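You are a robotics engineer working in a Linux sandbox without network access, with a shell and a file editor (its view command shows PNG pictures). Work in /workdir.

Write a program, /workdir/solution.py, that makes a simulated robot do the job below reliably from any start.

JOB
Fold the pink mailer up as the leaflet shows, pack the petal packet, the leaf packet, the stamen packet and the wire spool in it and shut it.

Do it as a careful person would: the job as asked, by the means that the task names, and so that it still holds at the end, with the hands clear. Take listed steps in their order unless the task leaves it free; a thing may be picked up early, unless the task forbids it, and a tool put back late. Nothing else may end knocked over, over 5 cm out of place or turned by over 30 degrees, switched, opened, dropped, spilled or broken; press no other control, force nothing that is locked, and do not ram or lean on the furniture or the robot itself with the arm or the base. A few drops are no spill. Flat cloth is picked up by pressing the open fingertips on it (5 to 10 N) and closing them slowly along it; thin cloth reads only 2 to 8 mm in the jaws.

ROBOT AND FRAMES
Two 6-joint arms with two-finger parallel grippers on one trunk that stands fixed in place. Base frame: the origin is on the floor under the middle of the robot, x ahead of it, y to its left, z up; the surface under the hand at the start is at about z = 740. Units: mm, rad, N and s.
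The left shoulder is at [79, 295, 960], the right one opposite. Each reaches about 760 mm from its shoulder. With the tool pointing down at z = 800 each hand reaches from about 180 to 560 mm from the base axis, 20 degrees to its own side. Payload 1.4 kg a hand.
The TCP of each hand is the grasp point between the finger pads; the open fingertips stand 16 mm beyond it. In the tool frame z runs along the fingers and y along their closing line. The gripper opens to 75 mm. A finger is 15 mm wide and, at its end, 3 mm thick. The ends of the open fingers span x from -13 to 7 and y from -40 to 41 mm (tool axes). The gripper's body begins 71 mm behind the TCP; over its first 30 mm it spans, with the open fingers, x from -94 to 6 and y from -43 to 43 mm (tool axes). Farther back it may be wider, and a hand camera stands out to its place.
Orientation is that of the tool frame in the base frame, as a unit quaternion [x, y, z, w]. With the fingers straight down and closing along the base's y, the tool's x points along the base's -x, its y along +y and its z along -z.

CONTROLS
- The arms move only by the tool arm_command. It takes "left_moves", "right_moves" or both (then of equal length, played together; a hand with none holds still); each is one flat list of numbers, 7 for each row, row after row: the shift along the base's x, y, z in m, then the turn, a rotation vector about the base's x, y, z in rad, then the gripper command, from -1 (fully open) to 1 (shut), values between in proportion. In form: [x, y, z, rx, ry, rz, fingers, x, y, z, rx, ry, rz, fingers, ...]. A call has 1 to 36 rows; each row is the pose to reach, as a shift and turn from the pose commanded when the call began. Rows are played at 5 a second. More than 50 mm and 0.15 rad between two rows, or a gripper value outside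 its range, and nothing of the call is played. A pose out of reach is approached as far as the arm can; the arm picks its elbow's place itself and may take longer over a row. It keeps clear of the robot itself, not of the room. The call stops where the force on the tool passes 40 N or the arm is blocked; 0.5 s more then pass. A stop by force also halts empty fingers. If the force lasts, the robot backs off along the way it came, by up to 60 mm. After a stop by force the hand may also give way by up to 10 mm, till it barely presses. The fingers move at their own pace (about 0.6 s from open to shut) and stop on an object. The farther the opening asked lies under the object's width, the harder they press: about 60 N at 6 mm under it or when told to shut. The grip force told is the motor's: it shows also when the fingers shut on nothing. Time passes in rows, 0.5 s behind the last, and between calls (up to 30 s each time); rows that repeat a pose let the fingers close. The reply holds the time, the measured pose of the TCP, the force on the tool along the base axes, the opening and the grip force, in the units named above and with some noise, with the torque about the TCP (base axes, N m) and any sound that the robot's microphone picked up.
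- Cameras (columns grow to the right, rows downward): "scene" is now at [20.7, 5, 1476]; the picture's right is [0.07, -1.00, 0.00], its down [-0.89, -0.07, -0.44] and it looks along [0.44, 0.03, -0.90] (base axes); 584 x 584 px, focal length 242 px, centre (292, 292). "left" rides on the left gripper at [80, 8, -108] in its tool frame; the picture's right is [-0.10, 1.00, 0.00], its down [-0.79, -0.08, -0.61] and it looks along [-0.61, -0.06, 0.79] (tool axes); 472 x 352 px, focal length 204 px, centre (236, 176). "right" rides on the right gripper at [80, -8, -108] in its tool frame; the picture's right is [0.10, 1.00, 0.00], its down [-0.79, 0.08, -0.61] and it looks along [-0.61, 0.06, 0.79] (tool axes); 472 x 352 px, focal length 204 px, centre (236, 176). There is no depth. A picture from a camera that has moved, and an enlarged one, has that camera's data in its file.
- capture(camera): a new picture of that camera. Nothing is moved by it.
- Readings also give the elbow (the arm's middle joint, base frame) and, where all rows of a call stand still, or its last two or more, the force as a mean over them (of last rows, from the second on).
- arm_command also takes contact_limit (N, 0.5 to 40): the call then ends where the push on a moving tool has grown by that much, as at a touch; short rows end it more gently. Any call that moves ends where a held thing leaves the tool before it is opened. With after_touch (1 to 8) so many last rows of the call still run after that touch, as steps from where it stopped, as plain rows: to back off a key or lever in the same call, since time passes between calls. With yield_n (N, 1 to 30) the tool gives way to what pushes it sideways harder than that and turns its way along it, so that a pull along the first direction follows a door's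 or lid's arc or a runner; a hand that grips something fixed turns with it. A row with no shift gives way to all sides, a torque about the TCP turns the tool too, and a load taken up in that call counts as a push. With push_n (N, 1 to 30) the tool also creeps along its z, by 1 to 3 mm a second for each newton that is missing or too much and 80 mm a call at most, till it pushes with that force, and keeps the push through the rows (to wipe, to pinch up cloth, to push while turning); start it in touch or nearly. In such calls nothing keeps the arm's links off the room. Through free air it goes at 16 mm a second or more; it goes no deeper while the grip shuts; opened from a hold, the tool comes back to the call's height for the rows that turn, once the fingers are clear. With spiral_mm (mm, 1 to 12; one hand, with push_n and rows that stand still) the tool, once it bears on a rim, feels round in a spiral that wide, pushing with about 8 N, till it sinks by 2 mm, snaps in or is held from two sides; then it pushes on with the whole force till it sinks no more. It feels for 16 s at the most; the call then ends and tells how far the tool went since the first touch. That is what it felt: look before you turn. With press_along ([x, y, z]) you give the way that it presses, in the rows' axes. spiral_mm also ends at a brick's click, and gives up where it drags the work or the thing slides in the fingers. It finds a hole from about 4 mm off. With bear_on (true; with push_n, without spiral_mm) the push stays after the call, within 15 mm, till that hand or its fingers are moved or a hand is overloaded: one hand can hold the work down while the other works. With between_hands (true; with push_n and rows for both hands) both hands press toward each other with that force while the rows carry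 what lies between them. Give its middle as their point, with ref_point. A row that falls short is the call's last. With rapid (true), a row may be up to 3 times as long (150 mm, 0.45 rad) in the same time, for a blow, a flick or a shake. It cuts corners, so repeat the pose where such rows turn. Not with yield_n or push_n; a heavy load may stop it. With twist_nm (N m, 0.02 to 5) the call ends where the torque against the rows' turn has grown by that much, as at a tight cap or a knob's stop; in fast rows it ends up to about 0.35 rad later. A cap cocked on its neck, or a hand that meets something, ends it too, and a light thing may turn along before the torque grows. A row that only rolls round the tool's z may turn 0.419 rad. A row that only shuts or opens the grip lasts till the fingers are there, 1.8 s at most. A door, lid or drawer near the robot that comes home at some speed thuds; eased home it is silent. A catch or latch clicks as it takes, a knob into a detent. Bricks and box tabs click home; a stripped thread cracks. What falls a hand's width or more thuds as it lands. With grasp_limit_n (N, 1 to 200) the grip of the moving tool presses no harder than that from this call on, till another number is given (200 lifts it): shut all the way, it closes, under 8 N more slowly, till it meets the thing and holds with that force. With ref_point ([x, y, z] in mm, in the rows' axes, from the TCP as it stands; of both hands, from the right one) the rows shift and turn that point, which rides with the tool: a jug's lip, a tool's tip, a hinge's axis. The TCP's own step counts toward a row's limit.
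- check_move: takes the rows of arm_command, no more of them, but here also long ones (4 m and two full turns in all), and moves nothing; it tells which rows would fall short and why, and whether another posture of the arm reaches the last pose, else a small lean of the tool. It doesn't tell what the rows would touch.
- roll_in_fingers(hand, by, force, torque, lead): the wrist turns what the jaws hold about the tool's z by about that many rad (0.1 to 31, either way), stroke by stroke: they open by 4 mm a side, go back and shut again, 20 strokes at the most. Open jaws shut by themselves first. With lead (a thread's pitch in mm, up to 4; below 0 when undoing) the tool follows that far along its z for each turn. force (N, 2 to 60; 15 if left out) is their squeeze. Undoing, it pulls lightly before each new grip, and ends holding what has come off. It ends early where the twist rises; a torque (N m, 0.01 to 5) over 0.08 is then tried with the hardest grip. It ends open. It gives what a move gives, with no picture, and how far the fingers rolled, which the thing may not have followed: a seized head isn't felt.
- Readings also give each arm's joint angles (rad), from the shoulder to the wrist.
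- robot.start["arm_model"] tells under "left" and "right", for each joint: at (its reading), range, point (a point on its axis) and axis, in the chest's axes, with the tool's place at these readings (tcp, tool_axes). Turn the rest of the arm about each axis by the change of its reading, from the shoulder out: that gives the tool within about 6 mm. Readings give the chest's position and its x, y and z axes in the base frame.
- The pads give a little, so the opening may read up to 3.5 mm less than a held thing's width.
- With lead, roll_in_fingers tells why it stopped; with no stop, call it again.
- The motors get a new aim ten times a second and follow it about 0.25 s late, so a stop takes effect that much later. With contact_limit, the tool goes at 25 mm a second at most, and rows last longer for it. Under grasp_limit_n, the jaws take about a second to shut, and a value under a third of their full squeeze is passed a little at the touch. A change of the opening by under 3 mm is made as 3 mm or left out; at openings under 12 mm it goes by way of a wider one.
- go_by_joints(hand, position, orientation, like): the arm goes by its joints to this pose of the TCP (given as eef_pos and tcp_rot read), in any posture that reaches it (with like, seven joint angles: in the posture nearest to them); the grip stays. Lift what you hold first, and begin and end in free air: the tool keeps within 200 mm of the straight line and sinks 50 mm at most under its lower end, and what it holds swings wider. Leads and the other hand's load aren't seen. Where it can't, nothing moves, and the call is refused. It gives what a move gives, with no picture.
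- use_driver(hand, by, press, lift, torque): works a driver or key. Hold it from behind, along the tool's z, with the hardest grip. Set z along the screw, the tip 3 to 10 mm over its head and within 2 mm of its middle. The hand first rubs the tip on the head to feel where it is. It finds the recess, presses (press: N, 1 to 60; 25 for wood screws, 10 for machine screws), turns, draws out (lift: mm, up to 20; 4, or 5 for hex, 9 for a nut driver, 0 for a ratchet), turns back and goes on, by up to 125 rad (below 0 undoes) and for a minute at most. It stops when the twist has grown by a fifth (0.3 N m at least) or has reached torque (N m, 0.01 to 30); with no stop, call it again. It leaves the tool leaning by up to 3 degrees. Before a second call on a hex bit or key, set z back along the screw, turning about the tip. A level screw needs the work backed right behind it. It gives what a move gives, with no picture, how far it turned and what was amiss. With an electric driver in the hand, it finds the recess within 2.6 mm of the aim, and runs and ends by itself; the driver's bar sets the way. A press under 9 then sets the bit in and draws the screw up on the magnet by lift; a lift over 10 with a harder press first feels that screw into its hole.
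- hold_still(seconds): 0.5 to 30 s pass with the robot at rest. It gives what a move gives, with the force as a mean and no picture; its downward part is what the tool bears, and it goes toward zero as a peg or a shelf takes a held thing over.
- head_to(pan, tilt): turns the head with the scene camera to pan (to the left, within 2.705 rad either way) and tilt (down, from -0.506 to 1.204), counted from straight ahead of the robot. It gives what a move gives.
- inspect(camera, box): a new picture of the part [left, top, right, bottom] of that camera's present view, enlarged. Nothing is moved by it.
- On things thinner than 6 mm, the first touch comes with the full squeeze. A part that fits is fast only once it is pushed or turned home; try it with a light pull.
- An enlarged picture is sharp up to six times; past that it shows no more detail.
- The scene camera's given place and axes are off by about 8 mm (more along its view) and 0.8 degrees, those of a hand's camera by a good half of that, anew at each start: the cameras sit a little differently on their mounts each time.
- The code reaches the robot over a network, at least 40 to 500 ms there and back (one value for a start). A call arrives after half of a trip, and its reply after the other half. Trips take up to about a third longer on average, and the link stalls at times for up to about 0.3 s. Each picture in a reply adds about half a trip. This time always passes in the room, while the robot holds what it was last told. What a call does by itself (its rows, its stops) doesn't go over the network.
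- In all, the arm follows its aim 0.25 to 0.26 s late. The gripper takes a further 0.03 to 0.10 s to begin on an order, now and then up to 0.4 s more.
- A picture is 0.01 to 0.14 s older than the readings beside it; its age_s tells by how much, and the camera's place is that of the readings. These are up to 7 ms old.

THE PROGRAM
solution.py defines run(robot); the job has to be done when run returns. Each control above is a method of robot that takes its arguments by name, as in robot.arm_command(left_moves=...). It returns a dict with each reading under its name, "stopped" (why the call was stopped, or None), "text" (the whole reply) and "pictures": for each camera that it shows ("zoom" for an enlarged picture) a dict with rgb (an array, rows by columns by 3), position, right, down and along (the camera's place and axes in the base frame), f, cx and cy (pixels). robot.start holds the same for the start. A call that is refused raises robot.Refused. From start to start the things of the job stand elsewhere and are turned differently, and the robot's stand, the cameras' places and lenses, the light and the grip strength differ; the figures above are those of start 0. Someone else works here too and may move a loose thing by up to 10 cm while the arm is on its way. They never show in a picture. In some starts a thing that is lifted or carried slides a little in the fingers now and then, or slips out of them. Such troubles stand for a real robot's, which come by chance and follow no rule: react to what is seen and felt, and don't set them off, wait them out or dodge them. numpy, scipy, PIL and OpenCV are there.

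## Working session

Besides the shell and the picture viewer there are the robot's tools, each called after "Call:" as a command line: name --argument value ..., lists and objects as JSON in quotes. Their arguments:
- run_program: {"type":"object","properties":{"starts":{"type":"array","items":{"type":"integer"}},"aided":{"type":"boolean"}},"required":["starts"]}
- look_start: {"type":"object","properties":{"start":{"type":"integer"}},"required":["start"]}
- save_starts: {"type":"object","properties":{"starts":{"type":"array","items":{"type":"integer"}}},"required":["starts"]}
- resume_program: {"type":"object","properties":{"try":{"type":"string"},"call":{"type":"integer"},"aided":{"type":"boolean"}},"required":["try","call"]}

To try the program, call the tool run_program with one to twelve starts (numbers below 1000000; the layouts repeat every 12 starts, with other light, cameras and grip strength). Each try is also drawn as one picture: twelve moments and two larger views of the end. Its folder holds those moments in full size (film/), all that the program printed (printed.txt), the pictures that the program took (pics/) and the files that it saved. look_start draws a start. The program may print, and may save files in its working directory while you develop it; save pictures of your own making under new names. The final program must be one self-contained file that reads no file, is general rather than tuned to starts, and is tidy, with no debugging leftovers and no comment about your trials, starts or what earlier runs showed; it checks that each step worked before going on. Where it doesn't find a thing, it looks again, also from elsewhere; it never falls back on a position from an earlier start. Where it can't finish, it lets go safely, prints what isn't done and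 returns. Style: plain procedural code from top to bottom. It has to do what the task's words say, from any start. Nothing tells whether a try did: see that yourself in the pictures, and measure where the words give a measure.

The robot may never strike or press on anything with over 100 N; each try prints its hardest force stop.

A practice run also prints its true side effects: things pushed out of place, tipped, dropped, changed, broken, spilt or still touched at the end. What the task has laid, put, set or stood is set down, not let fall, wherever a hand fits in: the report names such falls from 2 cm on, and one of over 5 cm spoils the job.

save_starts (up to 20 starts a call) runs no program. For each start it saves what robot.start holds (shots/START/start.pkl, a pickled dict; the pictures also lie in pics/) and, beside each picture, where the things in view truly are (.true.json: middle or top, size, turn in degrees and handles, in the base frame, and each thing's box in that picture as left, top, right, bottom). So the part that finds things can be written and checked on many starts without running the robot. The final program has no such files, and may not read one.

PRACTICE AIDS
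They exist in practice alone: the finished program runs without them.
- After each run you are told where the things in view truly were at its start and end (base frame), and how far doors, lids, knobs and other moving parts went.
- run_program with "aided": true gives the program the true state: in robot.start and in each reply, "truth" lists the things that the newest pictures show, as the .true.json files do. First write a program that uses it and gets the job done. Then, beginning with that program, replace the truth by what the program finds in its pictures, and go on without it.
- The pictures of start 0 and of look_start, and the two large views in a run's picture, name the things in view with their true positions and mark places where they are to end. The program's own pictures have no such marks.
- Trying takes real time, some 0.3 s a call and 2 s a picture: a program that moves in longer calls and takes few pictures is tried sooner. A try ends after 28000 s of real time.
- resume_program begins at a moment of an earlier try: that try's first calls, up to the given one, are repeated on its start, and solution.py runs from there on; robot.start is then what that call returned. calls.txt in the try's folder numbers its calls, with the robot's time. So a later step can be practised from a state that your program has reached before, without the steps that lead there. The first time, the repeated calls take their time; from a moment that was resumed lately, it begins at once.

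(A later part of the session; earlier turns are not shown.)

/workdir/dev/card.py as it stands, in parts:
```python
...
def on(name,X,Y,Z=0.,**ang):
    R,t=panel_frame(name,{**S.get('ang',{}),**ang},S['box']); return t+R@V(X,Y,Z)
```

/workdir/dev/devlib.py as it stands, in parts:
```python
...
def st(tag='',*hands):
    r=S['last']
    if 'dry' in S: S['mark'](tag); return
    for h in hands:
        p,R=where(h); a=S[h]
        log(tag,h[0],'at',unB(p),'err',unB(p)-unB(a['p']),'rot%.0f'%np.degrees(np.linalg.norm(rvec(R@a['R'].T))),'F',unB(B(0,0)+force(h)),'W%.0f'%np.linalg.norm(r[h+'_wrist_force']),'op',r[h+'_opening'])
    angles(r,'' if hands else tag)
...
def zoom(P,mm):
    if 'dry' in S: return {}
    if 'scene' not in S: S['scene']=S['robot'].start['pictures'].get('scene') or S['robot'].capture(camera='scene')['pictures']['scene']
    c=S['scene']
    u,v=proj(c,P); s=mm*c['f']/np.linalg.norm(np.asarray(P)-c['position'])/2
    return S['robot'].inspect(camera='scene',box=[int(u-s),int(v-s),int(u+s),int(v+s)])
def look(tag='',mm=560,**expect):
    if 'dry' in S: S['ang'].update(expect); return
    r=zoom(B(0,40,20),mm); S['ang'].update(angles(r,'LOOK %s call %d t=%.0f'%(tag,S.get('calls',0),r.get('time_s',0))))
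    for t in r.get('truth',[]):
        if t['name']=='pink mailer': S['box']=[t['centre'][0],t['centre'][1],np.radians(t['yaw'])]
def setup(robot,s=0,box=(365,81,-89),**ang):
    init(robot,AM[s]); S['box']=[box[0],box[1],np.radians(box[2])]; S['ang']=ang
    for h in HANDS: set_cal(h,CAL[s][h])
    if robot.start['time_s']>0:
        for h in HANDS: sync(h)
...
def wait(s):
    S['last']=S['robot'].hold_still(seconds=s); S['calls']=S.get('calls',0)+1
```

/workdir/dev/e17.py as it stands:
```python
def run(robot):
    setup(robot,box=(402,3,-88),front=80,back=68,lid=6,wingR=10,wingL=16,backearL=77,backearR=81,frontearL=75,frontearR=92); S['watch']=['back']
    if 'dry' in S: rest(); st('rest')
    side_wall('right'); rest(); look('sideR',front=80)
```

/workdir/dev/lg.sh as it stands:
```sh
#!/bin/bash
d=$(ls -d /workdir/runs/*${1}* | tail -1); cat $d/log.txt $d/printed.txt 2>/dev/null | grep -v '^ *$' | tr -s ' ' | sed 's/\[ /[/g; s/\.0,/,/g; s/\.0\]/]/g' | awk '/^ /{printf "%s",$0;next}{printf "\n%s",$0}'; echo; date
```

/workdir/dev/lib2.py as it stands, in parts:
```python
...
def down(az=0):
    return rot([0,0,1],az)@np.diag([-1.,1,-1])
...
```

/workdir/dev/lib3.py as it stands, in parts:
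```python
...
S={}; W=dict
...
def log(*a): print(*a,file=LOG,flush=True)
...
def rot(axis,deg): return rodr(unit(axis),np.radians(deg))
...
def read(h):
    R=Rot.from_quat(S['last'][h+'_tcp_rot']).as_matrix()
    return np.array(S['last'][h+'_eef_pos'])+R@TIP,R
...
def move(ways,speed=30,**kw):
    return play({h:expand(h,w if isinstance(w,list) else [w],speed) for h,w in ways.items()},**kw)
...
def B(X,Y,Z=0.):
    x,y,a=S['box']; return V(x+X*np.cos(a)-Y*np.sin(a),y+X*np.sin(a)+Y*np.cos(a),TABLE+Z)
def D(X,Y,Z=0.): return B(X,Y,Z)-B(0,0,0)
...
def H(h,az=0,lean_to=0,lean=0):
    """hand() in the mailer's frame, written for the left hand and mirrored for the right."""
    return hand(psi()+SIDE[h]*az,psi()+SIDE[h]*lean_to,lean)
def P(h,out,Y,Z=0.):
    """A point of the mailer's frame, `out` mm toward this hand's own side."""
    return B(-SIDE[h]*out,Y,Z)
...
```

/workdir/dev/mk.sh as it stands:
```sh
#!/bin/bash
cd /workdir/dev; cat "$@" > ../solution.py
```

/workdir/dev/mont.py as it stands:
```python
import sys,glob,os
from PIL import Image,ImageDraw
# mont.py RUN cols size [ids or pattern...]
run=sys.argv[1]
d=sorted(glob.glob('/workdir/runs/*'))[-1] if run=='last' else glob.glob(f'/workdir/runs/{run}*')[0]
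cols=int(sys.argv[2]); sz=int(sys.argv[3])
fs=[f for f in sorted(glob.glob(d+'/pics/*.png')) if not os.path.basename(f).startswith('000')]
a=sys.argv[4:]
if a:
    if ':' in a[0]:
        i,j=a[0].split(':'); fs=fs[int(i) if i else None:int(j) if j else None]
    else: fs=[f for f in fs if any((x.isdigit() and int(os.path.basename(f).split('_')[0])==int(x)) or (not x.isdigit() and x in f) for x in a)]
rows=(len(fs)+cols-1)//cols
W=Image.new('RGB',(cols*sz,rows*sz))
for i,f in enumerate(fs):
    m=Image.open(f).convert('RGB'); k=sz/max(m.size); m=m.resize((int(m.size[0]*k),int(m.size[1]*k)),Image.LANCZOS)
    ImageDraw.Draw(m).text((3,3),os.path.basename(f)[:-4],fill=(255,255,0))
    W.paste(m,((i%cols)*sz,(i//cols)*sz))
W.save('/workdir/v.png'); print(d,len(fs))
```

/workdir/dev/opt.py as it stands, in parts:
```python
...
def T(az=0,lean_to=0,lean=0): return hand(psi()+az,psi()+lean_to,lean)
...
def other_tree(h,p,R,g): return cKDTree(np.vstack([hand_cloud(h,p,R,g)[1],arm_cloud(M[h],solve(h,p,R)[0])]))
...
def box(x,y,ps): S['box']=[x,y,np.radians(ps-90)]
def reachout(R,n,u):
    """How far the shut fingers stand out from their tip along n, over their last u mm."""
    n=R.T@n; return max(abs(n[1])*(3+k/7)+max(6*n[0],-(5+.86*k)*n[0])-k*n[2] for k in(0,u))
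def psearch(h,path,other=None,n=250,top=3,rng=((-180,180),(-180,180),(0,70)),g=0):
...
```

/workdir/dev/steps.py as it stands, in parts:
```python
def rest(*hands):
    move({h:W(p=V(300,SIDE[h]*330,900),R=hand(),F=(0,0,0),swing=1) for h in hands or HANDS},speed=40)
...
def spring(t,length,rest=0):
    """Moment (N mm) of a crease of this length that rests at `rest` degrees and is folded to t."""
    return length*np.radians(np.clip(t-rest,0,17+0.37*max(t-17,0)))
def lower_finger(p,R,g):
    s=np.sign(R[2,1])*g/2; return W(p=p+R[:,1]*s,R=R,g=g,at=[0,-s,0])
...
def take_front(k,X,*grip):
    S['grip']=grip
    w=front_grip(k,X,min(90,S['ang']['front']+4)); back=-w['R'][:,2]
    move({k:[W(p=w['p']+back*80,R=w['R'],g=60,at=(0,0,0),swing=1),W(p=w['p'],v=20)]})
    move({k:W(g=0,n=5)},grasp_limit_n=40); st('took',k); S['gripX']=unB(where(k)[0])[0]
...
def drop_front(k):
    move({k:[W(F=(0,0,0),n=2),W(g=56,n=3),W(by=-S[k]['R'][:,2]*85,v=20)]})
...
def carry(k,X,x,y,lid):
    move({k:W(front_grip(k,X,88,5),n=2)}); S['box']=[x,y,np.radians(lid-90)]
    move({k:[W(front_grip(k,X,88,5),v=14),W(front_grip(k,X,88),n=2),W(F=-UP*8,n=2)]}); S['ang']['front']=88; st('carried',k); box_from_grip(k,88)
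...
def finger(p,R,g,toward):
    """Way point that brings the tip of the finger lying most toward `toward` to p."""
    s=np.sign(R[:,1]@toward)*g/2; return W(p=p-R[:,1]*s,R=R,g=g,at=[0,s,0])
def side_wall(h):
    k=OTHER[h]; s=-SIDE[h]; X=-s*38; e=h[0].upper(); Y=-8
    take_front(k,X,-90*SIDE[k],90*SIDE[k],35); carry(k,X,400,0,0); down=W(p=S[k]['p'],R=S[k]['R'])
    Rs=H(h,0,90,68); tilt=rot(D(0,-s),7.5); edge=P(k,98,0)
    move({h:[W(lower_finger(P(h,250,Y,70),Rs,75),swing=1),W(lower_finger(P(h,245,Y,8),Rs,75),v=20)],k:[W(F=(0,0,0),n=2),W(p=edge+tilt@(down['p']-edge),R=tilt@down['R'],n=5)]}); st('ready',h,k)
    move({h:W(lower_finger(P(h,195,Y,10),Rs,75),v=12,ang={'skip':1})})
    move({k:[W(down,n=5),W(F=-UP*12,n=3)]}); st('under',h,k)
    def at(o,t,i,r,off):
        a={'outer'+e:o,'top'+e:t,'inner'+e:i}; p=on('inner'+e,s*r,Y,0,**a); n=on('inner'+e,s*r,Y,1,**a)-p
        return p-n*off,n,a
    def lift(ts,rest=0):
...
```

View /workdir/v.png

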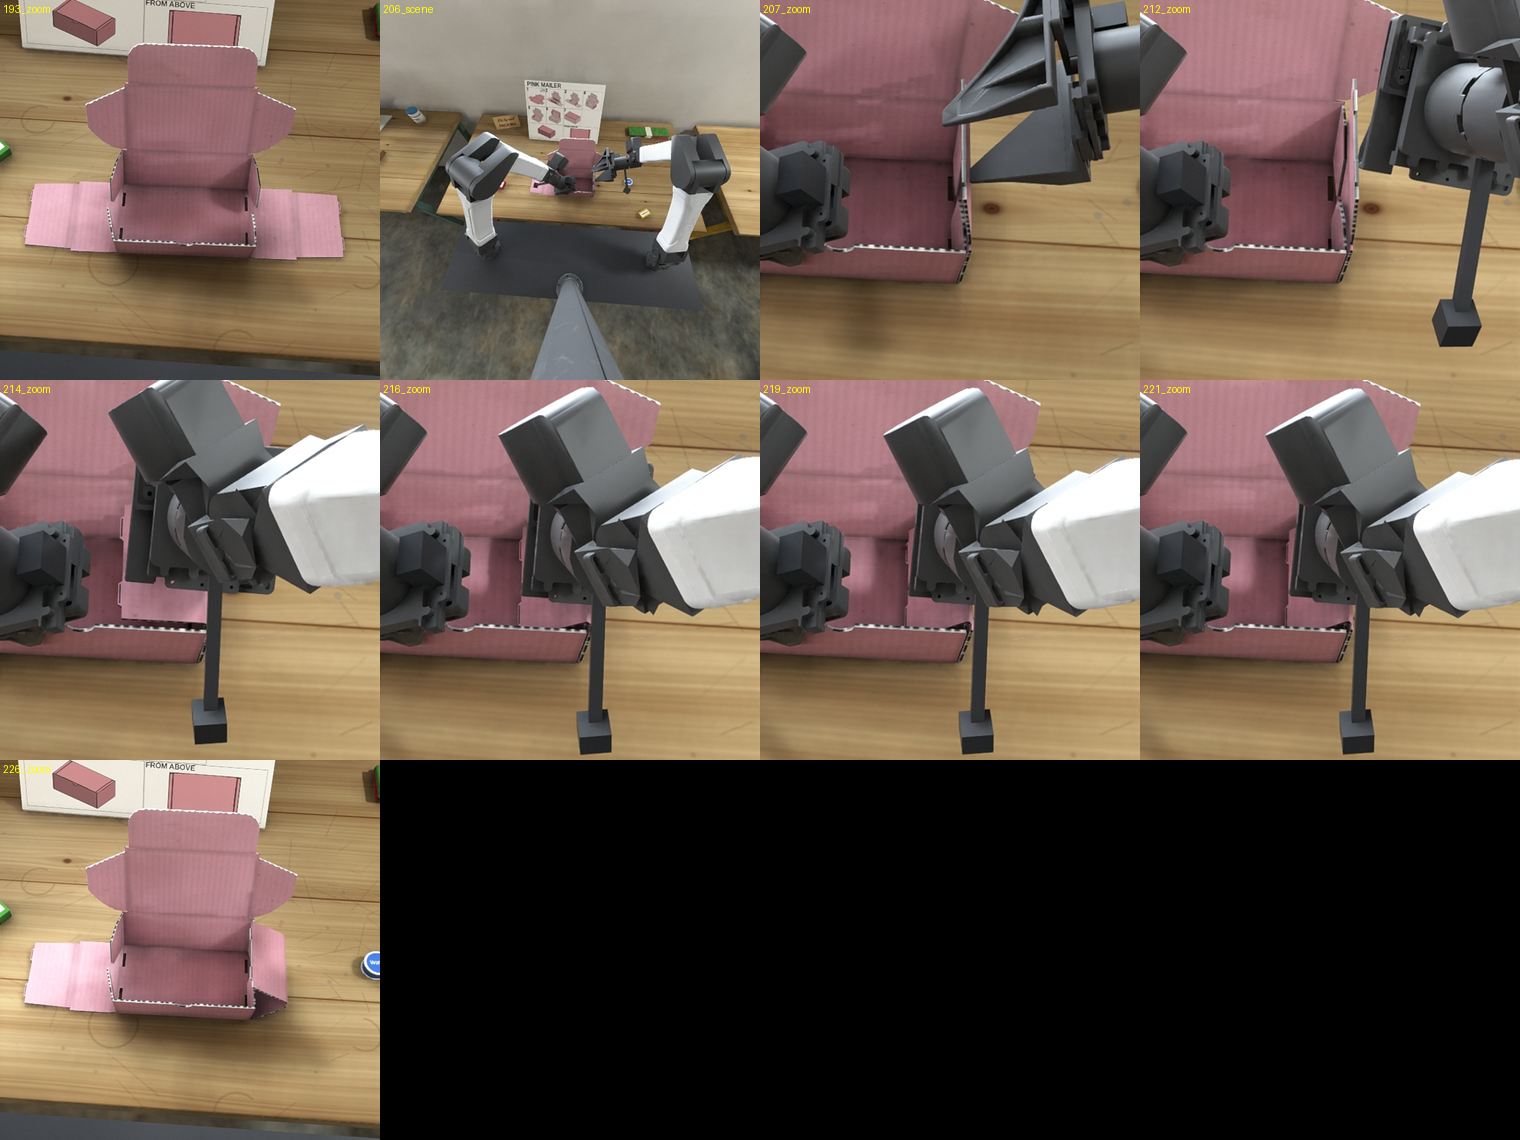

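```bash
cd /workdir/dev
python3 - <<'E'
s=open('steps.py').read()
s=s.replace("def side_wall(h):","""def erect(h):
    s=-SIDE[h]; e=h[0].upper()
    def way(t):
        R=rot(D(1,0),t-90)@H(h,-90,90,55)
        return W(finger(on('lid',s*92,185,-2,back=t,lid=5),R,70,D(0,1)),v=14,ang={'back':t+2,'lid':5,'wing'+e:8})
    w=way(58)
    move({h:[W(w,by=D(s*70,0,45),swing=1,v=30,ang={}),W(w,v=20,ang={})]}); st('ready',h)
    move({h:[way(75),W(way(98),F=D(0,-1)),W(n=3,ang={'skip':1})]}); st('pushed',h); S['ang']['back']=85
    move({h:[W(way(72),F=(0,0,0),ang={}),W(by=D(s*70,0,45),ang={})]}); st('off',h)
def side_wall(h):""")
s=s.replace("carry(k,X,400,0,0); down=","carry(k,X,400,0,0); erect(h); down=")
open('steps.py','w').write(s)
E
./mk.sh lib3.py cal_const.py card.py devlib.py steps.py e17.py; python3 dry.py pushed | head -8
```

```text
rest t=3 n=1 {}
took t=10 n=3 {'l front/fing': -25}
carried t=13 n=5 {'l front/fing': -25}
    box from grip [399.8  -0.  -90. ]
UNREACHABLE right [ 491.6 -162.   915.9] 1 13 [  0.2   9.4   9.   14.8   5.7 -12.2]
UNREACHABLE right [ 491.6 -148.   906.9] 49 20 [  0.5   9.6   9.   14.8   5.7 -12.3]Traceback (most recent call last):
  File "/workdir/dev/dry.py", line 48, in <module>
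    run(rb); mark('end')
    ~~~^^^^
  File "<string>", line 396, in run
  File "<string>", line 363, in side_wall
  File "<string>", line 358, in erect
  File "<string>", line 136, in move
  File "/workdir/dev/dry.py", line 40, in expand
    rs=_e(h,[w],speed)
  File "<string>", line 95, in expand
AssertionError
```

```bash
cd /workdir/dev; cat > t5.py <<'E'
exec(open('opt.py').read())
box(400,0,0)
base=dict(front=88,frontearL=80,frontearR=90,backearL=80,backearR=80,lid=5,wingR=10,wingL=10)
oth=other_tree('left',B(-38,-56,25),T(-90,90,35),2)
for X,Y in((75,150),(88,170),(95,185)):
  for g in(0,70):
    def pp(t):
        def f(R):
            p=on('lid',X,Y,0,back=t,lid=5); n=on('lid',X,Y,-1,back=t,lid=5)-p
            if g==0: return p+n*(1.5+reachout(R,-n,20))
            return p+n*2-R[:,1]*np.sign(R[:,1]@n)*g/2
        return f
    path=[(pp(t),dict(base,back=t+(4 if g else 0)),()) for t in(60,80,95)]
    print(X,Y,g,psearch('right',path,oth,n=200,top=2,g=g,rng=((-180,180),(-150,-30),(20,75))))
E
python3 t5.py
```

```text
75 150 0 [(6, [-20, -81, 74], 'a50 c7 t9 j14 p50 h50'), (3, [4, -83, 79], 'a50 c3 t31 j9 p50 h50')]
75 150 70 [(4, [-84, -59, 38], 'a50 c3 t50 j12 p50 h50'), (3, [-87, -69, 40], 'a50 c2 t50 j33 p50 h50')]
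88 170 0 [(10, [-24, -83, 76], 'a50 c10 t22 j15 p50 h50'), (10, [-23, -83, 75], 'a50 c10 t23 j16 p50 h50')]
88 170 70 [(21, [75, -79, 70], 'a50 c22 t50 j25 p50 h50'), (20, [-102, -72, 55], 'a50 c20 t50 j24 p50 h50')]
95 185 0 [(11, [-24, -85, 75], 'a50 c11 t38 j16 p50 h50'), (11, [-24, -85, 75], 'a50 c11 t38 j17 p50 h50')]
95 185 70 [(25, [-96, -78, 65], 'a50 c25 t50 j31 p50 h50'), (24, [76, -80, 68], 'a50 c24 t50 j29 p50 h50')]
```

```bash
cd /workdir/dev; sed -i 's/R=rot(D(1,0),t-90)@H(h,-90,90,55)/R=H(h,96,78,63)/' steps.py; ./mk.sh lib3.py cal_const.py card.py devlib.py steps.py e17.py; python3 dry.py pushed | head -10
```

```text
rest t=3 n=1 {}
took t=10 n=3 {'l front/fing': -25}
carried t=13 n=5 {'l front/fing': -25}
    box from grip [399.8  -0.  -90. ]
UNREACHABLE right [ 487.7 -164.1  907. ] 18 8 [-1.  10.2 11.3 14.8  5.6 13.5]
ready t=19 n=6 {}
pushed t=23 n=7 {'l tuck/arm': -23}
off t=26 n=8 {}
ready t=31 n=9 {'l front/fing': -25}
under t=36 n=11 {'l front/fing': -25}
```

```bash
cd /workdir/dev; sed -i 's/W(w,by=D(s\*70,0,45),swing=1,v=30,ang={}),W(w,v=20,ang={})\]}); st(.ready.,h)/W(w,by=D(s*70,-12,20),swing=1,v=30,ang={}),W(w,v=20,ang={})]}); st("ready",h)/; s/W(way(98),F=D(0,-1))/W(way(96),F=D(0,-1))/; s/W(by=D(s\*70,0,45),ang={})\]}); st(.off.,h)/W(by=D(s*70,0,20),ang={})]}); st("off",h)/' steps.py; ./mk.sh lib3.py cal_const.py card.py devlib.py steps.py e17.py; python3 dry.py pushed | head -10
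```

```text
rest t=3 n=1 {}
took t=10 n=3 {'l front/fing': -25}
carried t=13 n=5 {'l front/fing': -25}
    box from grip [399.8  -0.  -90. ]
ready t=19 n=6 {}
pushed t=22 n=7 {'l tuck/arm': -22}
off t=25 n=8 {}
ready t=31 n=9 {'l front/fing': -25}
under t=35 n=11 {'l front/fing': -25}
50 t=39 n=12 {'r innerR/fing': -13}
```

Call:
resume_program --try "027_start0" --call 149 --aided true

```text
start 0: the program ran to its end; ended at 475 s after 34 calls; force stops 0; side effects: none; picture: runs/029_start0/film.png
truly, at the start (base frame, mm): pink mailer middle [365.0, 81.0, 741.0], turned -89.0 degrees; petal packet middle [385.0, 404.0, 749.0], turned -99.0 degrees; pink mailer inside top [369.0, 81.0, 743.0], turned -89.0 degrees; leaf packet middle [489.0, 312.0, 748.0], turned 140.0 degrees; stamen packet middle [276.0, -341.0, 748.0], turned 123.0 degrees; wire spool middle [445.0, -329.0, 748.0], turned -89.0 degrees; pink mailer left outer wall middle [362.0, 211.0, 741.0], turned to -0.0 degrees (shut 90.0, open 0.0); pink mailer left wall top middle [361.0, 246.0, 741.0], turned to 0.0 degrees (shut 90.0, open 0.0); pink mailer left front ear middle [276.0, 199.0, 741.0], turned to -0.0 degrees (shut 90.0, open 0.0); pink mailer left inner wall middle [361.0, 280.0, 741.0], turned to 0.0 degrees (shut 90.0, open 0.0); pink mailer left back ear middle [449.0, 203.0, 741.0], turned to 0.0 degrees (shut 90.0, open 0.0); pink mailer right front ear middle [282.0, -41.0, 741.0], turned to -0.0 degrees (shut 90.0, open 0.0); pink mailer front wall middle [278.0, 79.0, 741.0], turned to 0.0 degrees (shut 90.0, open 0.0); pink mailer right wall top middle [369.0, -84.0, 741.0], turned to 0.0 degrees (shut 90.0, open 0.0); pink mailer right outer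 wall middle [368.0, -49.0, 741.0], turned to -0.0 degrees (shut 90.0, open 0.0); pink mailer right inner wall middle [370.0, -118.0, 741.0], turned to 0.0 degrees (shut 90.0, open 0.0)
truly, at the end (base frame, mm): pink mailer middle [404.0, 3.0, 741.0], turned -89.0 degrees; petal packet middle [385.0, 404.0, 749.0], turned -99.0 degrees; pink mailer inside top [408.0, 3.0, 743.0], turned -89.0 degrees; leaf packet middle [489.0, 312.0, 748.0], turned 140.0 degrees; stamen packet middle [276.0, -341.0, 748.0], turned 123.0 degrees; wire spool middle [447.0, -281.0, 748.0], turned -90.0 degrees; pink mailer left inner wall middle [401.0, 202.0, 743.0], turned to -0.0 degrees (shut 90.0, open 0.0); pink mailer right wall top middle [405.0, -134.0, 794.0], turned to 41.0 degrees (shut 90.0, open 0.0); pink mailer left wall top middle [402.0, 168.0, 742.0], turned to 0.2 degrees (shut 90.0, open 0.0); pink mailer right inner wall middle [405.0, -105.0, 810.0], turned to 64.3 degrees (shut 90.0, open 0.0); pink mailer left front ear middle [365.0, 104.0, 775.0], turned to 75.4 degrees (shut 90.0, open 0.0); pink mailer left lid wing middle [464.0, 113.0, 859.0], turned to 15.8 degrees (shut 90.0, open 0.0); pink mailer left outer wall middle [402.0, 133.0, 742.0], turned to 0.8 degrees (shut 90.0, open 0.0); pink mailer right outer wall middle [405.0, -115.0, 766.0], turned to 51.7 degrees (shut 90.0, open 0.0); pink mailer right front ear middle [368.0, -92.0, 775.0], turned to 89.5 degrees (shut 90.0, open 0.0); pink mailer right lid wing middle [470.0, -106.0, 859.0], turned to 6.8 degrees (shut 90.0, open 0.0)
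truly, parts that move: pink mailer left outer wall turns from 90 (shut) to 0 (open) degrees: -0 at the start, -0 to 6.6 on the way, 0.8 at the end; pink mailer left wall top turns from 90 (shut) to 0 (open) degrees: 0 at the start, 0 to 0.2 on the way, 0.2 at the end; pink mailer left front ear turns from 90 (shut) to 0 (open) degrees: -0 at the start, -0 to 75.4 on the way, 75.4 at the end; pink mailer left inner wall turns from 90 (shut) to 0 (open) degrees: 0 at the start, 0 to 0 on the way, -0 at the end; pink mailer left back ear turns from 90 (shut) to 0 (open) degrees: 0 at the start, 0 to 77.1 on the way, 77 at the end; pink mailer right front ear turns from 90 (shut) to 0 (open) degrees: -0 at the start, -0 to 92.4 on the way, 89.5 at the end; pink mailer front wall turns from 90 (shut) to 0 (open) degrees: 0 at the start, 0 to 90.7 on the way, 80.4 at the end; pink mailer right wall top turns from 90 (shut) to 0 (open) degrees: 0 at the start, 0 to 75.5 on the way, 41 at the end
```

```bash
cd /workdir; dev/lg.sh
```

```text
took l at [-35.5 -56.2 25.3] err [2.5 2.8 -0.1] rot1 F [-0.8 -0.5 2.6] W3 op 2.2 front=84 frontearL=75 backearL=77 back=69 frontearR=92 backearR=81 lid=4 [([407, 4, 742], -88, 0)]
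carried l at [-39.8 -55. 24.9] err [-1.8 2.3 -0.6] rot1 F [0.5 -0.1 -8.7] W13 op 2.2 front=88 back=69 [([403, 5, 742], -89, 0)] box from grip [402.5 4.5 -89.7]
ready r at [95.2 87.3 121.3] err [1. -0.5 -0.7] rot1 F [-0.3 0.1 0.4] W2 op 69.6 wingR=7 back=69 
pushed r at [94.7 8. 137.8] err [0.6 2.2 -0.7] rot0 F [0.2 -2. 0.6] W6 op 69.7 wingR=9 front=91 back=92 tuck=-3 [([403, 4, 744], -90, 3)]
off r at [163.6 59.6 155.4] err [-0.5 0.5 0.9] rot0 F [0.3 -0.2 0.1] W7 op 69.6 front=88 wingR=7 back=85 wingL=16 [([403, 4, 742], -90, 0)]
ready r at [230.7 -4.5 47.4] err [-0.3 3.5 4.7] rot0 F [0.1 0.1 -0.7] W6 op 74.5
ready l at [-39.1 -59.3 33.6] err [-1.5 0.4 -0.1] rot1 F [-0.1 -0.1 1.6] W4 op 2.2 outerL=7 back=85 [([400, 7, 753], -90, 7)]
under r at [181.3 -8.3 46.5] err [0.3 -0.3 1.8] rot0 F [-0.2 -0.7 -0.1] W4 op 74.6
under l at [-34.7 -58.9 23.6] err [-0.9 0.7 -1.9] rot1 F [0.5 0.3 -13.4] W16 op 2.2 innerR=3 topR=4 outerR=8 outerL=1 back=84 [([403, 3, 742], -89, 0)]
50 r at [149.9 -9.5 104. ] err [1.2 -1.5 -4.4] rot1 F [-0.7 0.2 1.2] W6 op 74.8 outerR=44 
110 r at [77.2 -8.7 131.1] err [1.7 -0.7 -0.9] rot1 F [-2.6 0.4 -0.8] W7 op 74.6 innerR=6 topR=8 outerR=90 backearR=90 
off r at [194.6 -7.2 121.2] err [-0.6 0.8 2.7] rot0 F [0.4 -0.4 0.2] W5 op 74.6 innerR=1 topR=1 back=82 outerR=49 
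ready r at [207.5 -11.9 46.3] err [0.6 -3.9 -2.9] rot1 F [-1.4 1.3 -2. ] W2 op 51.7 back=82 backearR=81 
(90, 0, 0) r at [123. -6.3 106.8] err [-4.7 1.7 2. ] rot1 F [0.4 -1.4 1.6] W5 op 51.7 innerR=3 topR=4 outerR=90 backearR=90 
(90, 60, 45) r at [81.7 -5.8 61.2] err [2. 2.2 -0.4] rot1 F [1.1 -2.3 1.1] W4 op 51.7 topR=58 innerR=45 
(90, 90, 65) r at [92.4 -5.1 32. ] err [4. 2.9 1.2] rot1 F [1.5 -1. -0.5] W4 op 33.7 innerR=79 topR=76 [([403, 3, 741], -89, 0)]
(90, 90, 78) r at [93. -5.9 28.6] err [0.5 2.1 1.5] rot1 F [1.8 0.4 -2.6] W5 op 25.9 innerR=86 
pinch r at [95.7 -6.2 27. ] err [0.7 1.8 3. ] rot1 F [-0.9 1.7 -4. ] W9 op 8.5 innerR=112 frontearR=90 topR=68 [([404, 3, 741], -89, 0)]
press r at [96.5 -8.4 25.3] err [1.5 -0.4 1.3] rot1 F [-0.7 1.6 -16.4] W19 op 8.5
off r at [94.8 -50.6 87. ] err [-0.2 0.4 1.5] rot0 F [-0.1 0.2 -0.6] W4 op 44.5 innerR=64 topR=41 outerR=52 backearR=81 back=82 [([404, 3, 742], -89, 0)] LOOK sideR call 24 t=0 [([404, 3, 741], -89, 0)]
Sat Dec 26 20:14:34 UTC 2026
```

```bash
cd /workdir; tail -22 runs/029_start0/calls.txt | cut -c1-150; python3 dev/mont.py last 3 500 -4:
```

```text
162 431.7 s arm_command
163 434.8 s arm_command
164 435.1 s capture
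165 435.6 s inspect
166 439.7 s hold_still
167 442.6 s arm_command
168 446.9 s arm_command
169 450.6 s arm_command
170 451.0 s inspect
171 453.8 s arm_command
172 454.2 s inspect
173 456.1 s arm_command
174 456.4 s inspect
175 457.7 s arm_command
176 458.1 s inspect
177 460.4 s arm_command
178 460.8 s inspect
179 463.4 s arm_command
180 466.7 s arm_command
181 470.4 s arm_command
182 474.7 s arm_command
183 475.1 s inspect
/workdir/runs/029_start0 4
```

```bash
cd /workdir/dev; cat > e18.py <<'E'
def run(robot):
    setup(robot,box=(403,3,-89),front=88,back=82); S['watch']=['back','topR','innerR','outerR']; h='right'; Y=-6
    S[h]['g']=26; S['left']['g']=0; R=H(h,0,180,35); st('start',h)
    move({h:W(p=P(h,95,Y,34),R=R,g=16,n=3)}); st('up',h)
    move({h:W(g=0,n=8)},grasp_limit_n=7); st('pinch',h); log(S['last']['right_finger_force'])
    for z in(28,22,16):
        move({h:W(p=P(h,95,Y,z),F=-UP*14,n=5)}); st(z,h)
    zoom(P(h,80,0,50),300)
    move({h:[W(F=(0,0,0),n=2),W(g=45,n=3),W(by=-S[h]['R'][:,2]*75,v=20)]}); st('off',h)
    move({h:W(by=D(120,0,0))})
    zoom(P(h,80,0,50),200)
E
./mk.sh lib3.py cal_const.py card.py devlib.py steps.py e18.py
```

```text
(no output)
```

Call:
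resume_program --try "029_start0" --call 175 --aided true

```text
start 0: the program ran to its end; ended at 478 s after 12 calls; force stops 0; side effects: kit box front is still touched; picture: runs/030_start0/film.png
truly, at the start (base frame, mm): pink mailer middle [365.0, 81.0, 741.0], turned -89.0 degrees; petal packet middle [385.0, 404.0, 749.0], turned -99.0 degrees; pink mailer inside top [369.0, 81.0, 743.0], turned -89.0 degrees; leaf packet middle [489.0, 312.0, 748.0], turned 140.0 degrees; stamen packet middle [276.0, -341.0, 748.0], turned 123.0 degrees; wire spool middle [445.0, -329.0, 748.0], turned -89.0 degrees; pink mailer left outer wall middle [362.0, 211.0, 741.0], turned to -0.0 degrees (shut 90.0, open 0.0); pink mailer left wall top middle [361.0, 246.0, 741.0], turned to 0.0 degrees (shut 90.0, open 0.0); pink mailer left front ear middle [276.0, 199.0, 741.0], turned to -0.0 degrees (shut 90.0, open 0.0); pink mailer left inner wall middle [361.0, 280.0, 741.0], turned to 0.0 degrees (shut 90.0, open 0.0); pink mailer left back ear middle [449.0, 203.0, 741.0], turned to 0.0 degrees (shut 90.0, open 0.0); pink mailer right front ear middle [282.0, -41.0, 741.0], turned to -0.0 degrees (shut 90.0, open 0.0); pink mailer front wall middle [278.0, 79.0, 741.0], turned to 0.0 degrees (shut 90.0, open 0.0); pink mailer right wall top middle [369.0, -84.0, 741.0], turned to 0.0 degrees (shut 90.0, open 0.0); pink mailer right outer wall middle [368.0, -49.0, 741.0], turned to -0.0 degrees (shut 90.0, open 0.0); pink mailer right inner wall middle [370.0, -118.0, 741.0], turned to 0.0 degrees (shut 90.0, open 0.0)
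truly, at the end (base frame, mm): pink mailer middle [402.0, 2.0, 741.0], turned -90.0 degrees; petal packet middle [385.0, 404.0, 749.0], turned -99.0 degrees; pink mailer inside top [406.0, 2.0, 743.0], turned -90.0 degrees; leaf packet middle [489.0, 312.0, 748.0], turned 140.0 degrees; stamen packet middle [276.0, -341.0, 748.0], turned 123.0 degrees; wire spool middle [447.0, -281.0, 748.0], turned -90.0 degrees; pink mailer front wall middle [345.0, 1.0, 773.0], turned to 88.4 degrees (shut 90.0, open 0.0); pink mailer left front ear middle [369.0, 103.0, 772.0], turned to 75.4 degrees (shut 90.0, open 0.0); pink mailer left back ear middle [438.0, 103.0, 774.0], turned to 76.9 degrees (shut 90.0, open 0.0); pink mailer left outer wall middle [401.0, 132.0, 742.0], turned to 0.6 degrees (shut 90.0, open 0.0); pink mailer back wall middle [463.0, 2.0, 773.0], turned to 82.9 degrees (shut 90.0, open 0.0); pink mailer right wall top middle [403.0, -93.0, 805.0], turned to 75.2 degrees (shut 90.0, open 0.0); pink mailer right front ear middle [371.0, -93.0, 772.0], turned to 89.5 degrees (shut 90.0, open 0.0); pink mailer left wall top middle [401.0, 167.0, 742.0], turned to 0.2 degrees (shut 90.0, open 0.0); pink mailer right outer wall middle [403.0, -97.0, 773.0], turned to 89.7 degrees (shut 90.0, open 0.0); pink mailer right inner wall middle [403.0, -89.0, 775.0], turned to 104.0 degrees (shut 90.0, open 0.0)
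truly, parts that move: pink mailer left outer wall turns from 90 (shut) to 0 (open) degrees: -0 at the start, -0 to 6.6 on the way, 0.6 at the end; pink mailer left wall top turns from 90 (shut) to 0 (open) degrees: 0 at the start, 0 to 0.2 on the way, 0.2 at the end; pink mailer left front ear turns from 90 (shut) to 0 (open) degrees: -0 at the start, -0 to 75.4 on the way, 75.4 at the end; pink mailer left inner wall turns from 90 (shut) to 0 (open) degrees: 0 at the start, 0 to 0 on the way, -0 at the end; pink mailer left back ear turns from 90 (shut) to 0 (open) degrees: 0 at the start, 0 to 77.1 on the way, 76.9 at the end; pink mailer right front ear turns from 90 (shut) to 0 (open) degrees: -0 at the start, -0 to 92.4 on the way, 89.5 at the end; pink mailer front wall turns from 90 (shut) to 0 (open) degrees: 0 at the start, 0 to 90.7 on the way, 88.4 at the end; pink mailer right wall top turns from 90 (shut) to 0 (open) degrees: 0 at the start, 0 to 75.8 on the way, 75.2 at the end
```

```bash
cd /workdir; dev/lg.sh
```

```text
start r at [91.2 -8. 27.2] err [0. 0. 0.] rot0 F [0.3 -0.1 0.2] W1 op 25.8 frontearR=91 innerR=88 outerR=89 topR=74 front=88 backearR=89 frontearL=75 backearL=77 wingR=7 [([403, 3, 741], -89, 0)]
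up r at [95.9 -8.5 30.4] err [0.9 -2.5 -3.6] rot1 F [0.3 -0.6 1.9] W5 op 16.2 innerR=96 outerR=89 topR=74 [([403, 0, 743], -90, 1)]
pinch r at [97.3 -8.9 32. ] err [2.3 -2.9 -2. ] rot1 F [-0.2 0.2 0.9] W4 op 9.2 innerR=111 outerR=90 topR=69 [([404, 0, 744], -89, 1)]
6.6
28 r at [96.7 -12.3 18.9] err [1.7 -6.3 -9.1] rot2 F [0.7 -1.7 -10.3] W13 op 9.7 innerR=106 outerR=90 topR=74 [([403, 2, 742], -90, 0)]
22 r at [95.8 -12.8 12.5] err [0.8 -6.8 -9.5] rot2 F [1. -2.1 -9.8] W14 op 9.5 outerR=90 innerR=105 topR=75 [([402, 2, 742], -90, 0)]
16 r at [96.9 -12.8 6.1] err [1.9 -6.8 -9.9] rot2 F [1.1 -2.7 -8.6] W13 op 9.7 outerR=90 innerR=105 topR=76 back=83 
off r at [96.1 -49.3 77.9] err [1.1 -0.3 0.5] rot0 F [0.2 -0.8 1.5] W4 op 45.4 topR=75 innerR=104 outerR=90 [([402, 2, 741], -90, 0)]
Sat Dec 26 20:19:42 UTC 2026
```

```bash
cd /workdir; python3 dev/mont.py last 2 700 -2:; cat runs/030_start0/calls.txt | tail -13; ls runs/030_start0; grep -i -c "sound\|click" runs/030_start0/*.txt
```

```text
/workdir/runs/030_start0 2
175 457.7 s arm_command
176 458.8 s go_by_joints
177 459.9 s go_by_joints
178 461.4 s arm_command
179 464.8 s arm_command
180 466.6 s arm_command
181 468.5 s arm_command
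182 470.5 s arm_command
183 470.8 s capture
184 471.4 s inspect
185 474.9 s arm_command
186 477.0 s arm_command
187 477.4 s inspect
calls.txt
film
film.png
log.txt
pics
printed.txt
solution.py
runs/030_start0/calls.txt:0
runs/030_start0/log.txt:0
runs/030_start0/printed.txt:0
```

View /workdir/v.png

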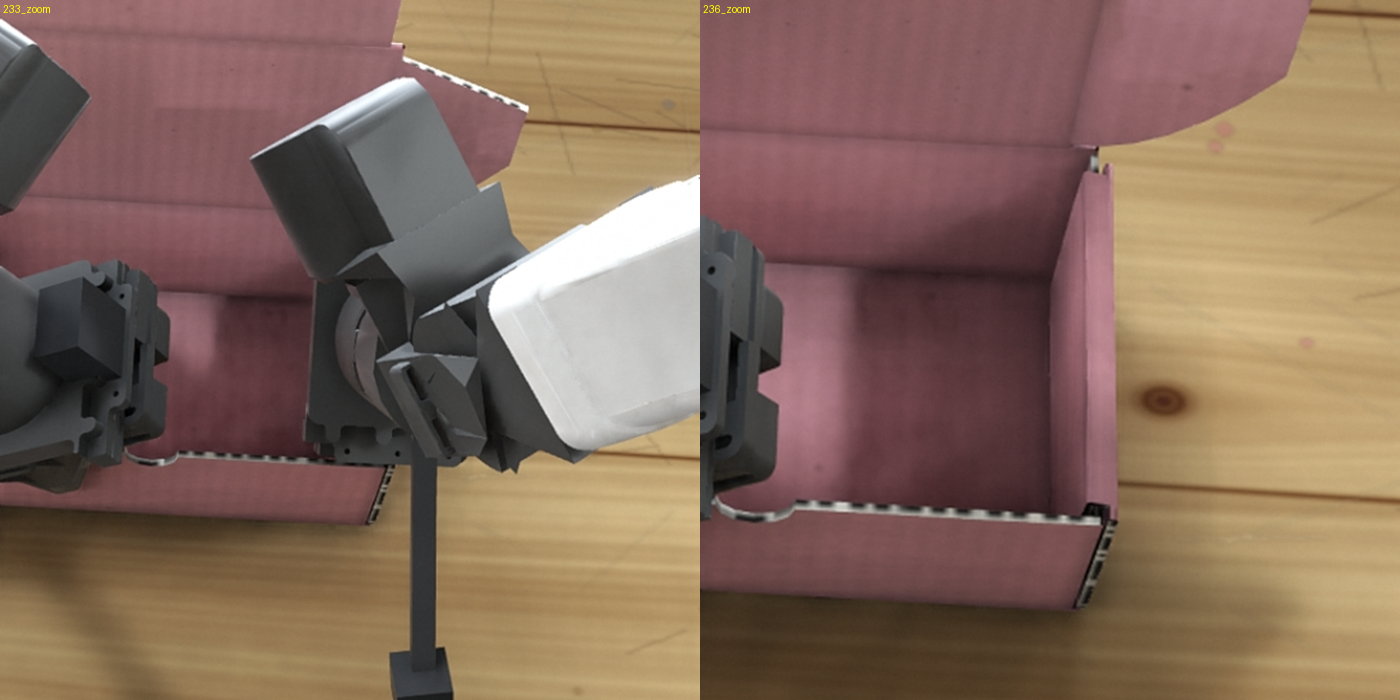

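```bash
cd /workdir/dev; cat > e18.py <<'E'
def run(robot):
    setup(robot,box=(402,2,-90),front=88,back=82); S['watch']=['back','topR','innerR','outerR']; h='right'; Y=10
    S['left']['g']=0; R=H(h,-90,90,15); st('start',h); log([k for k in S['last'] if not k.startswith(('left','right'))])
    move({h:[W(p=P(h,93,Y,110),R=R,g=30,swing=1),W(p=P(h,93,Y,70),v=15)]},grasp_limit_n=200); st('up',h)
    move({h:W(p=P(h,93,Y,64),n=3)})
    for f in(6,12,20,28):
        r=move({h:[W(F=-UP*f,n=3),W(n=3)]}); st(f,h); log([k for k in S['last'] if not k.startswith(('left','right'))])
    move({h:[W(F=(0,0,0),n=2),W(by=UP*50,v=20)]}); st('off',h)
    move({h:W(by=D(120,0,0))}); st('off',h)
    move({'left':[W(g=56,n=3),W(by=-S['left']['R'][:,2]*85,v=20)]}); rest(); look()
    zoom(P(h,80,0,50),200)
E
./mk.sh lib3.py cal_const.py card.py devlib.py steps.py e18.py
```

```text
(no output)
```

Call:
resume_program --try "030_start0" --call 186 --aided true

```text
start 0: the program ran to its end; ended at 507 s after 15 calls; force stops 0; side effects: none; picture: runs/031_start0/film.png
truly, at the start (base frame, mm): pink mailer middle [365.0, 81.0, 741.0], turned -89.0 degrees; petal packet middle [385.0, 404.0, 749.0], turned -99.0 degrees; pink mailer inside top [369.0, 81.0, 743.0], turned -89.0 degrees; leaf packet middle [489.0, 312.0, 748.0], turned 140.0 degrees; stamen packet middle [276.0, -341.0, 748.0], turned 123.0 degrees; wire spool middle [445.0, -329.0, 748.0], turned -89.0 degrees; pink mailer left outer wall middle [362.0, 211.0, 741.0], turned to -0.0 degrees (shut 90.0, open 0.0); pink mailer left wall top middle [361.0, 246.0, 741.0], turned to 0.0 degrees (shut 90.0, open 0.0); pink mailer left front ear middle [276.0, 199.0, 741.0], turned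 to -0.0 degrees (shut 90.0, open 0.0); pink mailer left inner wall middle [361.0, 280.0, 741.0], turned to 0.0 degrees (shut 90.0, open 0.0); pink mailer left back ear middle [449.0, 203.0, 741.0], turned to 0.0 degrees (shut 90.0, open 0.0); pink mailer right front ear middle [282.0, -41.0, 741.0], turned to -0.0 degrees (shut 90.0, open 0.0); pink mailer front wall middle [278.0, 79.0, 741.0], turned to 0.0 degrees (shut 90.0, open 0.0); pink mailer right wall top middle [369.0, -84.0, 741.0], turned to 0.0 degrees (shut 90.0, open 0.0); pink mailer right outer wall middle [368.0, -49.0, 741.0], turned to -0.0 degrees (shut 90.0, open 0.0); pink mailer right inner wall middle [370.0, -118.0, 741.0], turned to 0.0 degrees (shut 90.0, open 0.0)
truly, at the end (base frame, mm): pink mailer middle [402.0, 2.0, 741.0], turned -90.0 degrees; petal packet middle [385.0, 404.0, 749.0], turned -99.0 degrees; pink mailer inside top [406.0, 2.0, 743.0], turned -90.0 degrees; leaf packet middle [489.0, 312.0, 748.0], turned 140.0 degrees; stamen packet middle [276.0, -341.0, 748.0], turned 123.0 degrees; wire spool middle [447.0, -281.0, 748.0], turned -90.0 degrees; pink mailer left inner wall middle [401.0, 201.0, 743.0], turned to -0.0 degrees (shut 90.0, open 0.0); pink mailer left wall top middle [401.0, 167.0, 742.0], turned to 0.2 degrees (shut 90.0, open 0.0); pink mailer left lid wing middle [453.0, 112.0, 860.0], turned to 15.8 degrees (shut 90.0, open 0.0); pink mailer left front ear middle [369.0, 103.0, 772.0], turned to 75.4 degrees (shut 90.0, open 0.0); pink mailer right lid wing middle [459.0, -108.0, 860.0], turned to 4.7 degrees (shut 90.0, open 0.0); pink mailer right wall top middle [403.0, -93.0, 805.0], turned to 80.3 degrees (shut 90.0, open 0.0); pink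 mailer left outer wall middle [401.0, 132.0, 742.0], turned to 0.6 degrees (shut 90.0, open 0.0); pink mailer right front ear middle [371.0, -93.0, 772.0], turned to 89.5 degrees (shut 90.0, open 0.0); pink mailer right outer wall middle [403.0, -97.0, 773.0], turned to 89.6 degrees (shut 90.0, open 0.0); pink mailer right inner wall middle [403.0, -89.0, 775.0], turned to 99.0 degrees (shut 90.0, open 0.0)
truly, parts that move: pink mailer left outer wall turns from 90 (shut) to 0 (open) degrees: -0 at the start, -0 to 0.8 on the way, 0.6 at the end; pink mailer left wall top turns from 90 (shut) to 0 (open) degrees: 0 at the start, 0 to 0.2 on the way, 0.2 at the end; pink mailer left front ear turns from 90 (shut) to 0 (open) degrees: -0 at the start, -0 to 75.4 on the way, 75.4 at the end; pink mailer left inner wall turns from 90 (shut) to 0 (open) degrees: 0 at the start, 0 to 0 on the way, -0 at the end; pink mailer left back ear turns from 90 (shut) to 0 (open) degrees: 0 at the start, 0 to 77 on the way, 76.9 at the end; pink mailer right front ear turns from 90 (shut) to 0 (open) degrees: -0 at the start, -0 to 91.1 on the way, 89.5 at the end; pink mailer front wall turns from 90 (shut) to 0 (open) degrees: 0 at the start, 0 to 89 on the way, 88.4 at the end; pink mailer right wall top turns from 90 (shut) to 0 (open) degrees: 0 at the start, 0 to 80.3 on the way, 80.3 at the end
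```

```bash
cd /workdir; dev/lg.sh
```

```text
start r at [215.4 -44.6 79.5] err [0. 0. 0.] rot0 F [0. -0.1 -0.1] W1 op 45.4 front=88 frontearL=75 backearL=77 back=83 topR=75 frontearR=90 outerR=90 innerR=104 lid=5 wingL=16 [([402, 2, 742], -90, 0)]
['stopped', 'text', 'time_s', 'chest position', 'chest axes', 'head pan, tilt', 'truth', 'pictures']
up r at [91.6 9.1 71.7] err [-1.4 -0.9 1.7] rot0 F [0. 0.3 -0.9] W2 op 30.2 topR=75 innerR=104 outerR=90 backearR=90 wingR=7 back=83 
6 r at [91.7 9. 65.5] err [-1.3 -1. 1.5] rot0 F [-0.1 0.4 -7.5] W11 op 30.2 topR=76 innerR=103 outerR=90 back=83 
['stopped', 'text', 'time_s', 'chest position', 'chest axes', 'head pan, tilt', 'truth', 'pictures']
12 r at [91.8 7.9 64.3] err [-1.2 -2.1 0.3] rot0 F [-0.1 0.5 -13.6] W17 op 30.2 topR=78 innerR=101 outerR=90 back=83 
['stopped', 'text', 'time_s', 'chest position', 'chest axes', 'head pan, tilt', 'truth', 'pictures']
NOTE 491.5 ['heard: click, click']
20 r at [93.5 6.6 62.6] err [0.5 -3.4 -1.4] rot1 F [-0.2 0.5 -21.7] W25 op 30.2 topR=80 innerR=99 outerR=90 back=83 
['stopped', 'text', 'time_s', 'chest position', 'chest axes', 'head pan, tilt', 'heard', 'truth', 'pictures']
28 r at [94.5 5.1 57.5] err [1.5 -4.9 -6.5] rot1 F [0. 0.2 -28.8] W33 op 30.2 topR=80 innerR=99 outerR=90 back=87 
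['stopped', 'text', 'time_s', 'chest position', 'chest axes', 'head pan, tilt', 'truth', 'pictures']
off r at [92.1 9.3 111.6] err [-0.9 -0.7 -2.4] rot1 F [0.2 0.1 0.7] W2 op 30.2 wingR=5 topR=80 innerR=99 outerR=90 back=88 [([402, 2, 741], -90, 0)]
off r at [214.3 9.4 114.5] err [1.3 -0.6 0.5] rot0 F [-0.2 0.2 -0.8] W5 op 30.2 back=88 topR=80 innerR=99 [([402, 2, 742], -90, 0)] LOOK call 10 t=0 topR=80 outerR=90 innerR=99 [([402, 2, 741], -90, 0)]
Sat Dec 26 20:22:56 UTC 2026
```

```bash
cd /workdir/dev
python3 - <<'E'
s=open('steps.py').read()
i=s.index('def side_wall(h):')
s=s[:i]+'''def on_inner(h,o,t,i,r,off,Y=-8):
    e=h[0].upper(); s=-SIDE[h]; a={'outer'+e:o,'top'+e:t,'inner'+e:i}; p=on('inner'+e,s*r,Y,0,**a); n=on('inner'+e,s*r,Y,1,**a)-p
    return p-n*off,n,a
def outer_wall(h):
    k=OTHER[h]; s=-SIDE[h]; e=h[0].upper(); Y=-8; down=W(p=S[k]['p'],R=S[k]['R'])
    Rs=H(h,0,90,68); tilt=rot(D(0,-s),7.5); edge=P(k,98,0)
    move({h:[W(lower_finger(P(h,250,Y,70),Rs,75),swing=1),W(lower_finger(P(h,245,Y,8),Rs,75),v=20)],k:[W(F=(0,0,0),n=2),W(p=edge+tilt@(down['p']-edge),R=tilt@down['R'],n=5)]}); st('ready',h,k)
    move({h:W(lower_finger(P(h,195,Y,10),Rs,75),v=12,ang={'skip':1})})
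    move({k:[W(down,n=5),W(F=-UP*12,n=3)]}); st('under',h,k)
    def lift(ts,rest=0):
        out=[]
        for t in ts:
            p,n,a=on_inner(h,min(t,90),max(t-90,0),0,195,3); out.append(W(lower_finger(p,Rs,75),F=n*spring(t,115,rest)/97,v=12,ang=a))
        return out
    move({h:lift((20,35,50,65,80,90,110))}); st(110,h); wait(2)
    move({h:lift((80,60),50)+[W(by=D(s*60,0,0),F=(0,0,0),ang={'outer'+e:48})]}); st('off',h); S['ang']['outer'+e]=48
def inner_wall(h):
    s=-SIDE[h]; e=h[0].upper(); Y=-8
    def over(steps):
        out=[]
        for o,t,i,g,out_lean,F in steps:
            p,n,a=on_inner(h,o,t,i,207,4); R=rot(D(0,s),out_lean)@H(h,0,180,35)
            out.append(W(finger(p,R,g,D(-s,0)),F=n*F,v=10,ang=a))
        return out
    w=over([(38,0,0,52,38,0)])[0]
    move({h:[W(w,by=D(s*45,0,10),swing=1,v=25,ang={}),W(w,v=15,ang={})]},grasp_limit_n=200); st('ready',h)
    for steps in([(55,0,0,52,32,.3),(72,0,0,52,22,.6),(90,0,0,52,12,1),(90,25,15,52,5,2),(90,45,30,52,0,2),(90,60,45,52,0,2)],[(90,75,50,52,0,2),(90,80,60,44,0,2),(90,80,75,34,0,2),(90,80,86,26,0,2)]):
        move({h:over(steps)}); st(steps[-1][:3],h)
    move({h:[W(p=P(h,95,Y,32),g=16,F=(0,0,0),at=(0,0,0),n=3,ang={'skip':1}),W(g=0,n=6,ang={'skip':1})]},grasp_limit_n=9); st('pinch',h)
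    move({h:[W(by=-UP*8,F=-UP*16,n=8,ang={'skip':1}),W(n=3,ang={'skip':1})]}); st('slid',h); S['ang'].update({'outer'+e:90,'top'+e:80,'inner'+e:100})
    R=H(h,-90,90,15)
    move({h:[W(F=(0,0,0),n=2,ang={'skip':1}),W(g=40,n=3),W(by=-S[h]['R'][:,2]*70,v=20),W(p=P(h,93,10,100),R=R,g=30,swing=1),W(p=P(h,93,10,70),v=15)]},grasp_limit_n=200); st('off',h)
    r=move({h:[W(p=P(h,93,10,65),n=2),W(F=-UP*10,n=3),W(F=-UP*28,n=8),W(n=2)]}); st('press',h)
    move({h:[W(F=(0,0,0),n=3),W(by=UP*50,v=20)]})
def hold_front(k,x=400,y=0):
    X=SIDE[k]*-38; take_front(k,X,-90*SIDE[k],90*SIDE[k],35); carry(k,X,x,y,0)
'''
open('steps.py','w').write(s)
E
cat > e19.py <<'E'
def run(robot):
    setup(robot,box=(402,2,-90),front=88,back=88,lid=6,wingR=5,wingL=16,backearL=77,backearR=90,frontearL=75,frontearR=90,outerR=90,topR=80,innerR=100); S['watch']=['back']
    if 'dry' in S: rest(); st('rest')
    hold_front('right'); outer_wall('left'); inner_wall('left'); drop_front('right'); rest(); look('sideL')
E
./mk.sh lib3.py cal_const.py card.py devlib.py steps.py e19.py; python3 dry.py; tail -2 ../runs/031_start0/calls.txt
```

```text
rest t=3 n=1 {}
took t=10 n=3 {'r front/fing': -25}
carried t=13 n=5 {'r front/fing': -25}
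    box from grip [399.8   0.  -90. ]
ready t=18 n=6 {'r front/fing': -25}
under t=22 n=8 {'r front/fing': -25}
110 t=29 n=9 {'l innerL/fing': -13, 'l wingL/fing': -4}
off t=35 n=10 {}
ready t=39 n=11 {}
(90, 60, 45) t=46 n=12 {'l innerL/fing': -8, 'hands': 36}
(90, 80, 86) t=49 n=13 {'hands': 36, 'l frontearL/fing': -13}
pinch t=51 n=14 {}
slid t=54 n=15 {'l plate': 21}
off t=62 n=16 {'hands': 27, 'l tuck/body': -28, 'l tuck/fing': -17, 'l wingL/fing': -23, 'l lid/body': -17, 'l wingL/body': -12}
press t=65 n=17 {'l lid/body': -21, 'l tuck/body': -19, 'l tuck/arm': -2, 'l wingL/body': -17, 'l wingL/fing': -24, 'hands': 32}
end t=75 n=20 {'l lid/body': -21, 'l tuck/body': -28, 'l tuck/arm': -2, 'l wingL/body': -17, 'l wingL/fing': -22, 'hands': 32, 'r front/fing': -25, 'l tuck/fing': -15}
200 506.4 s inspect
201 507.0 s inspect
```

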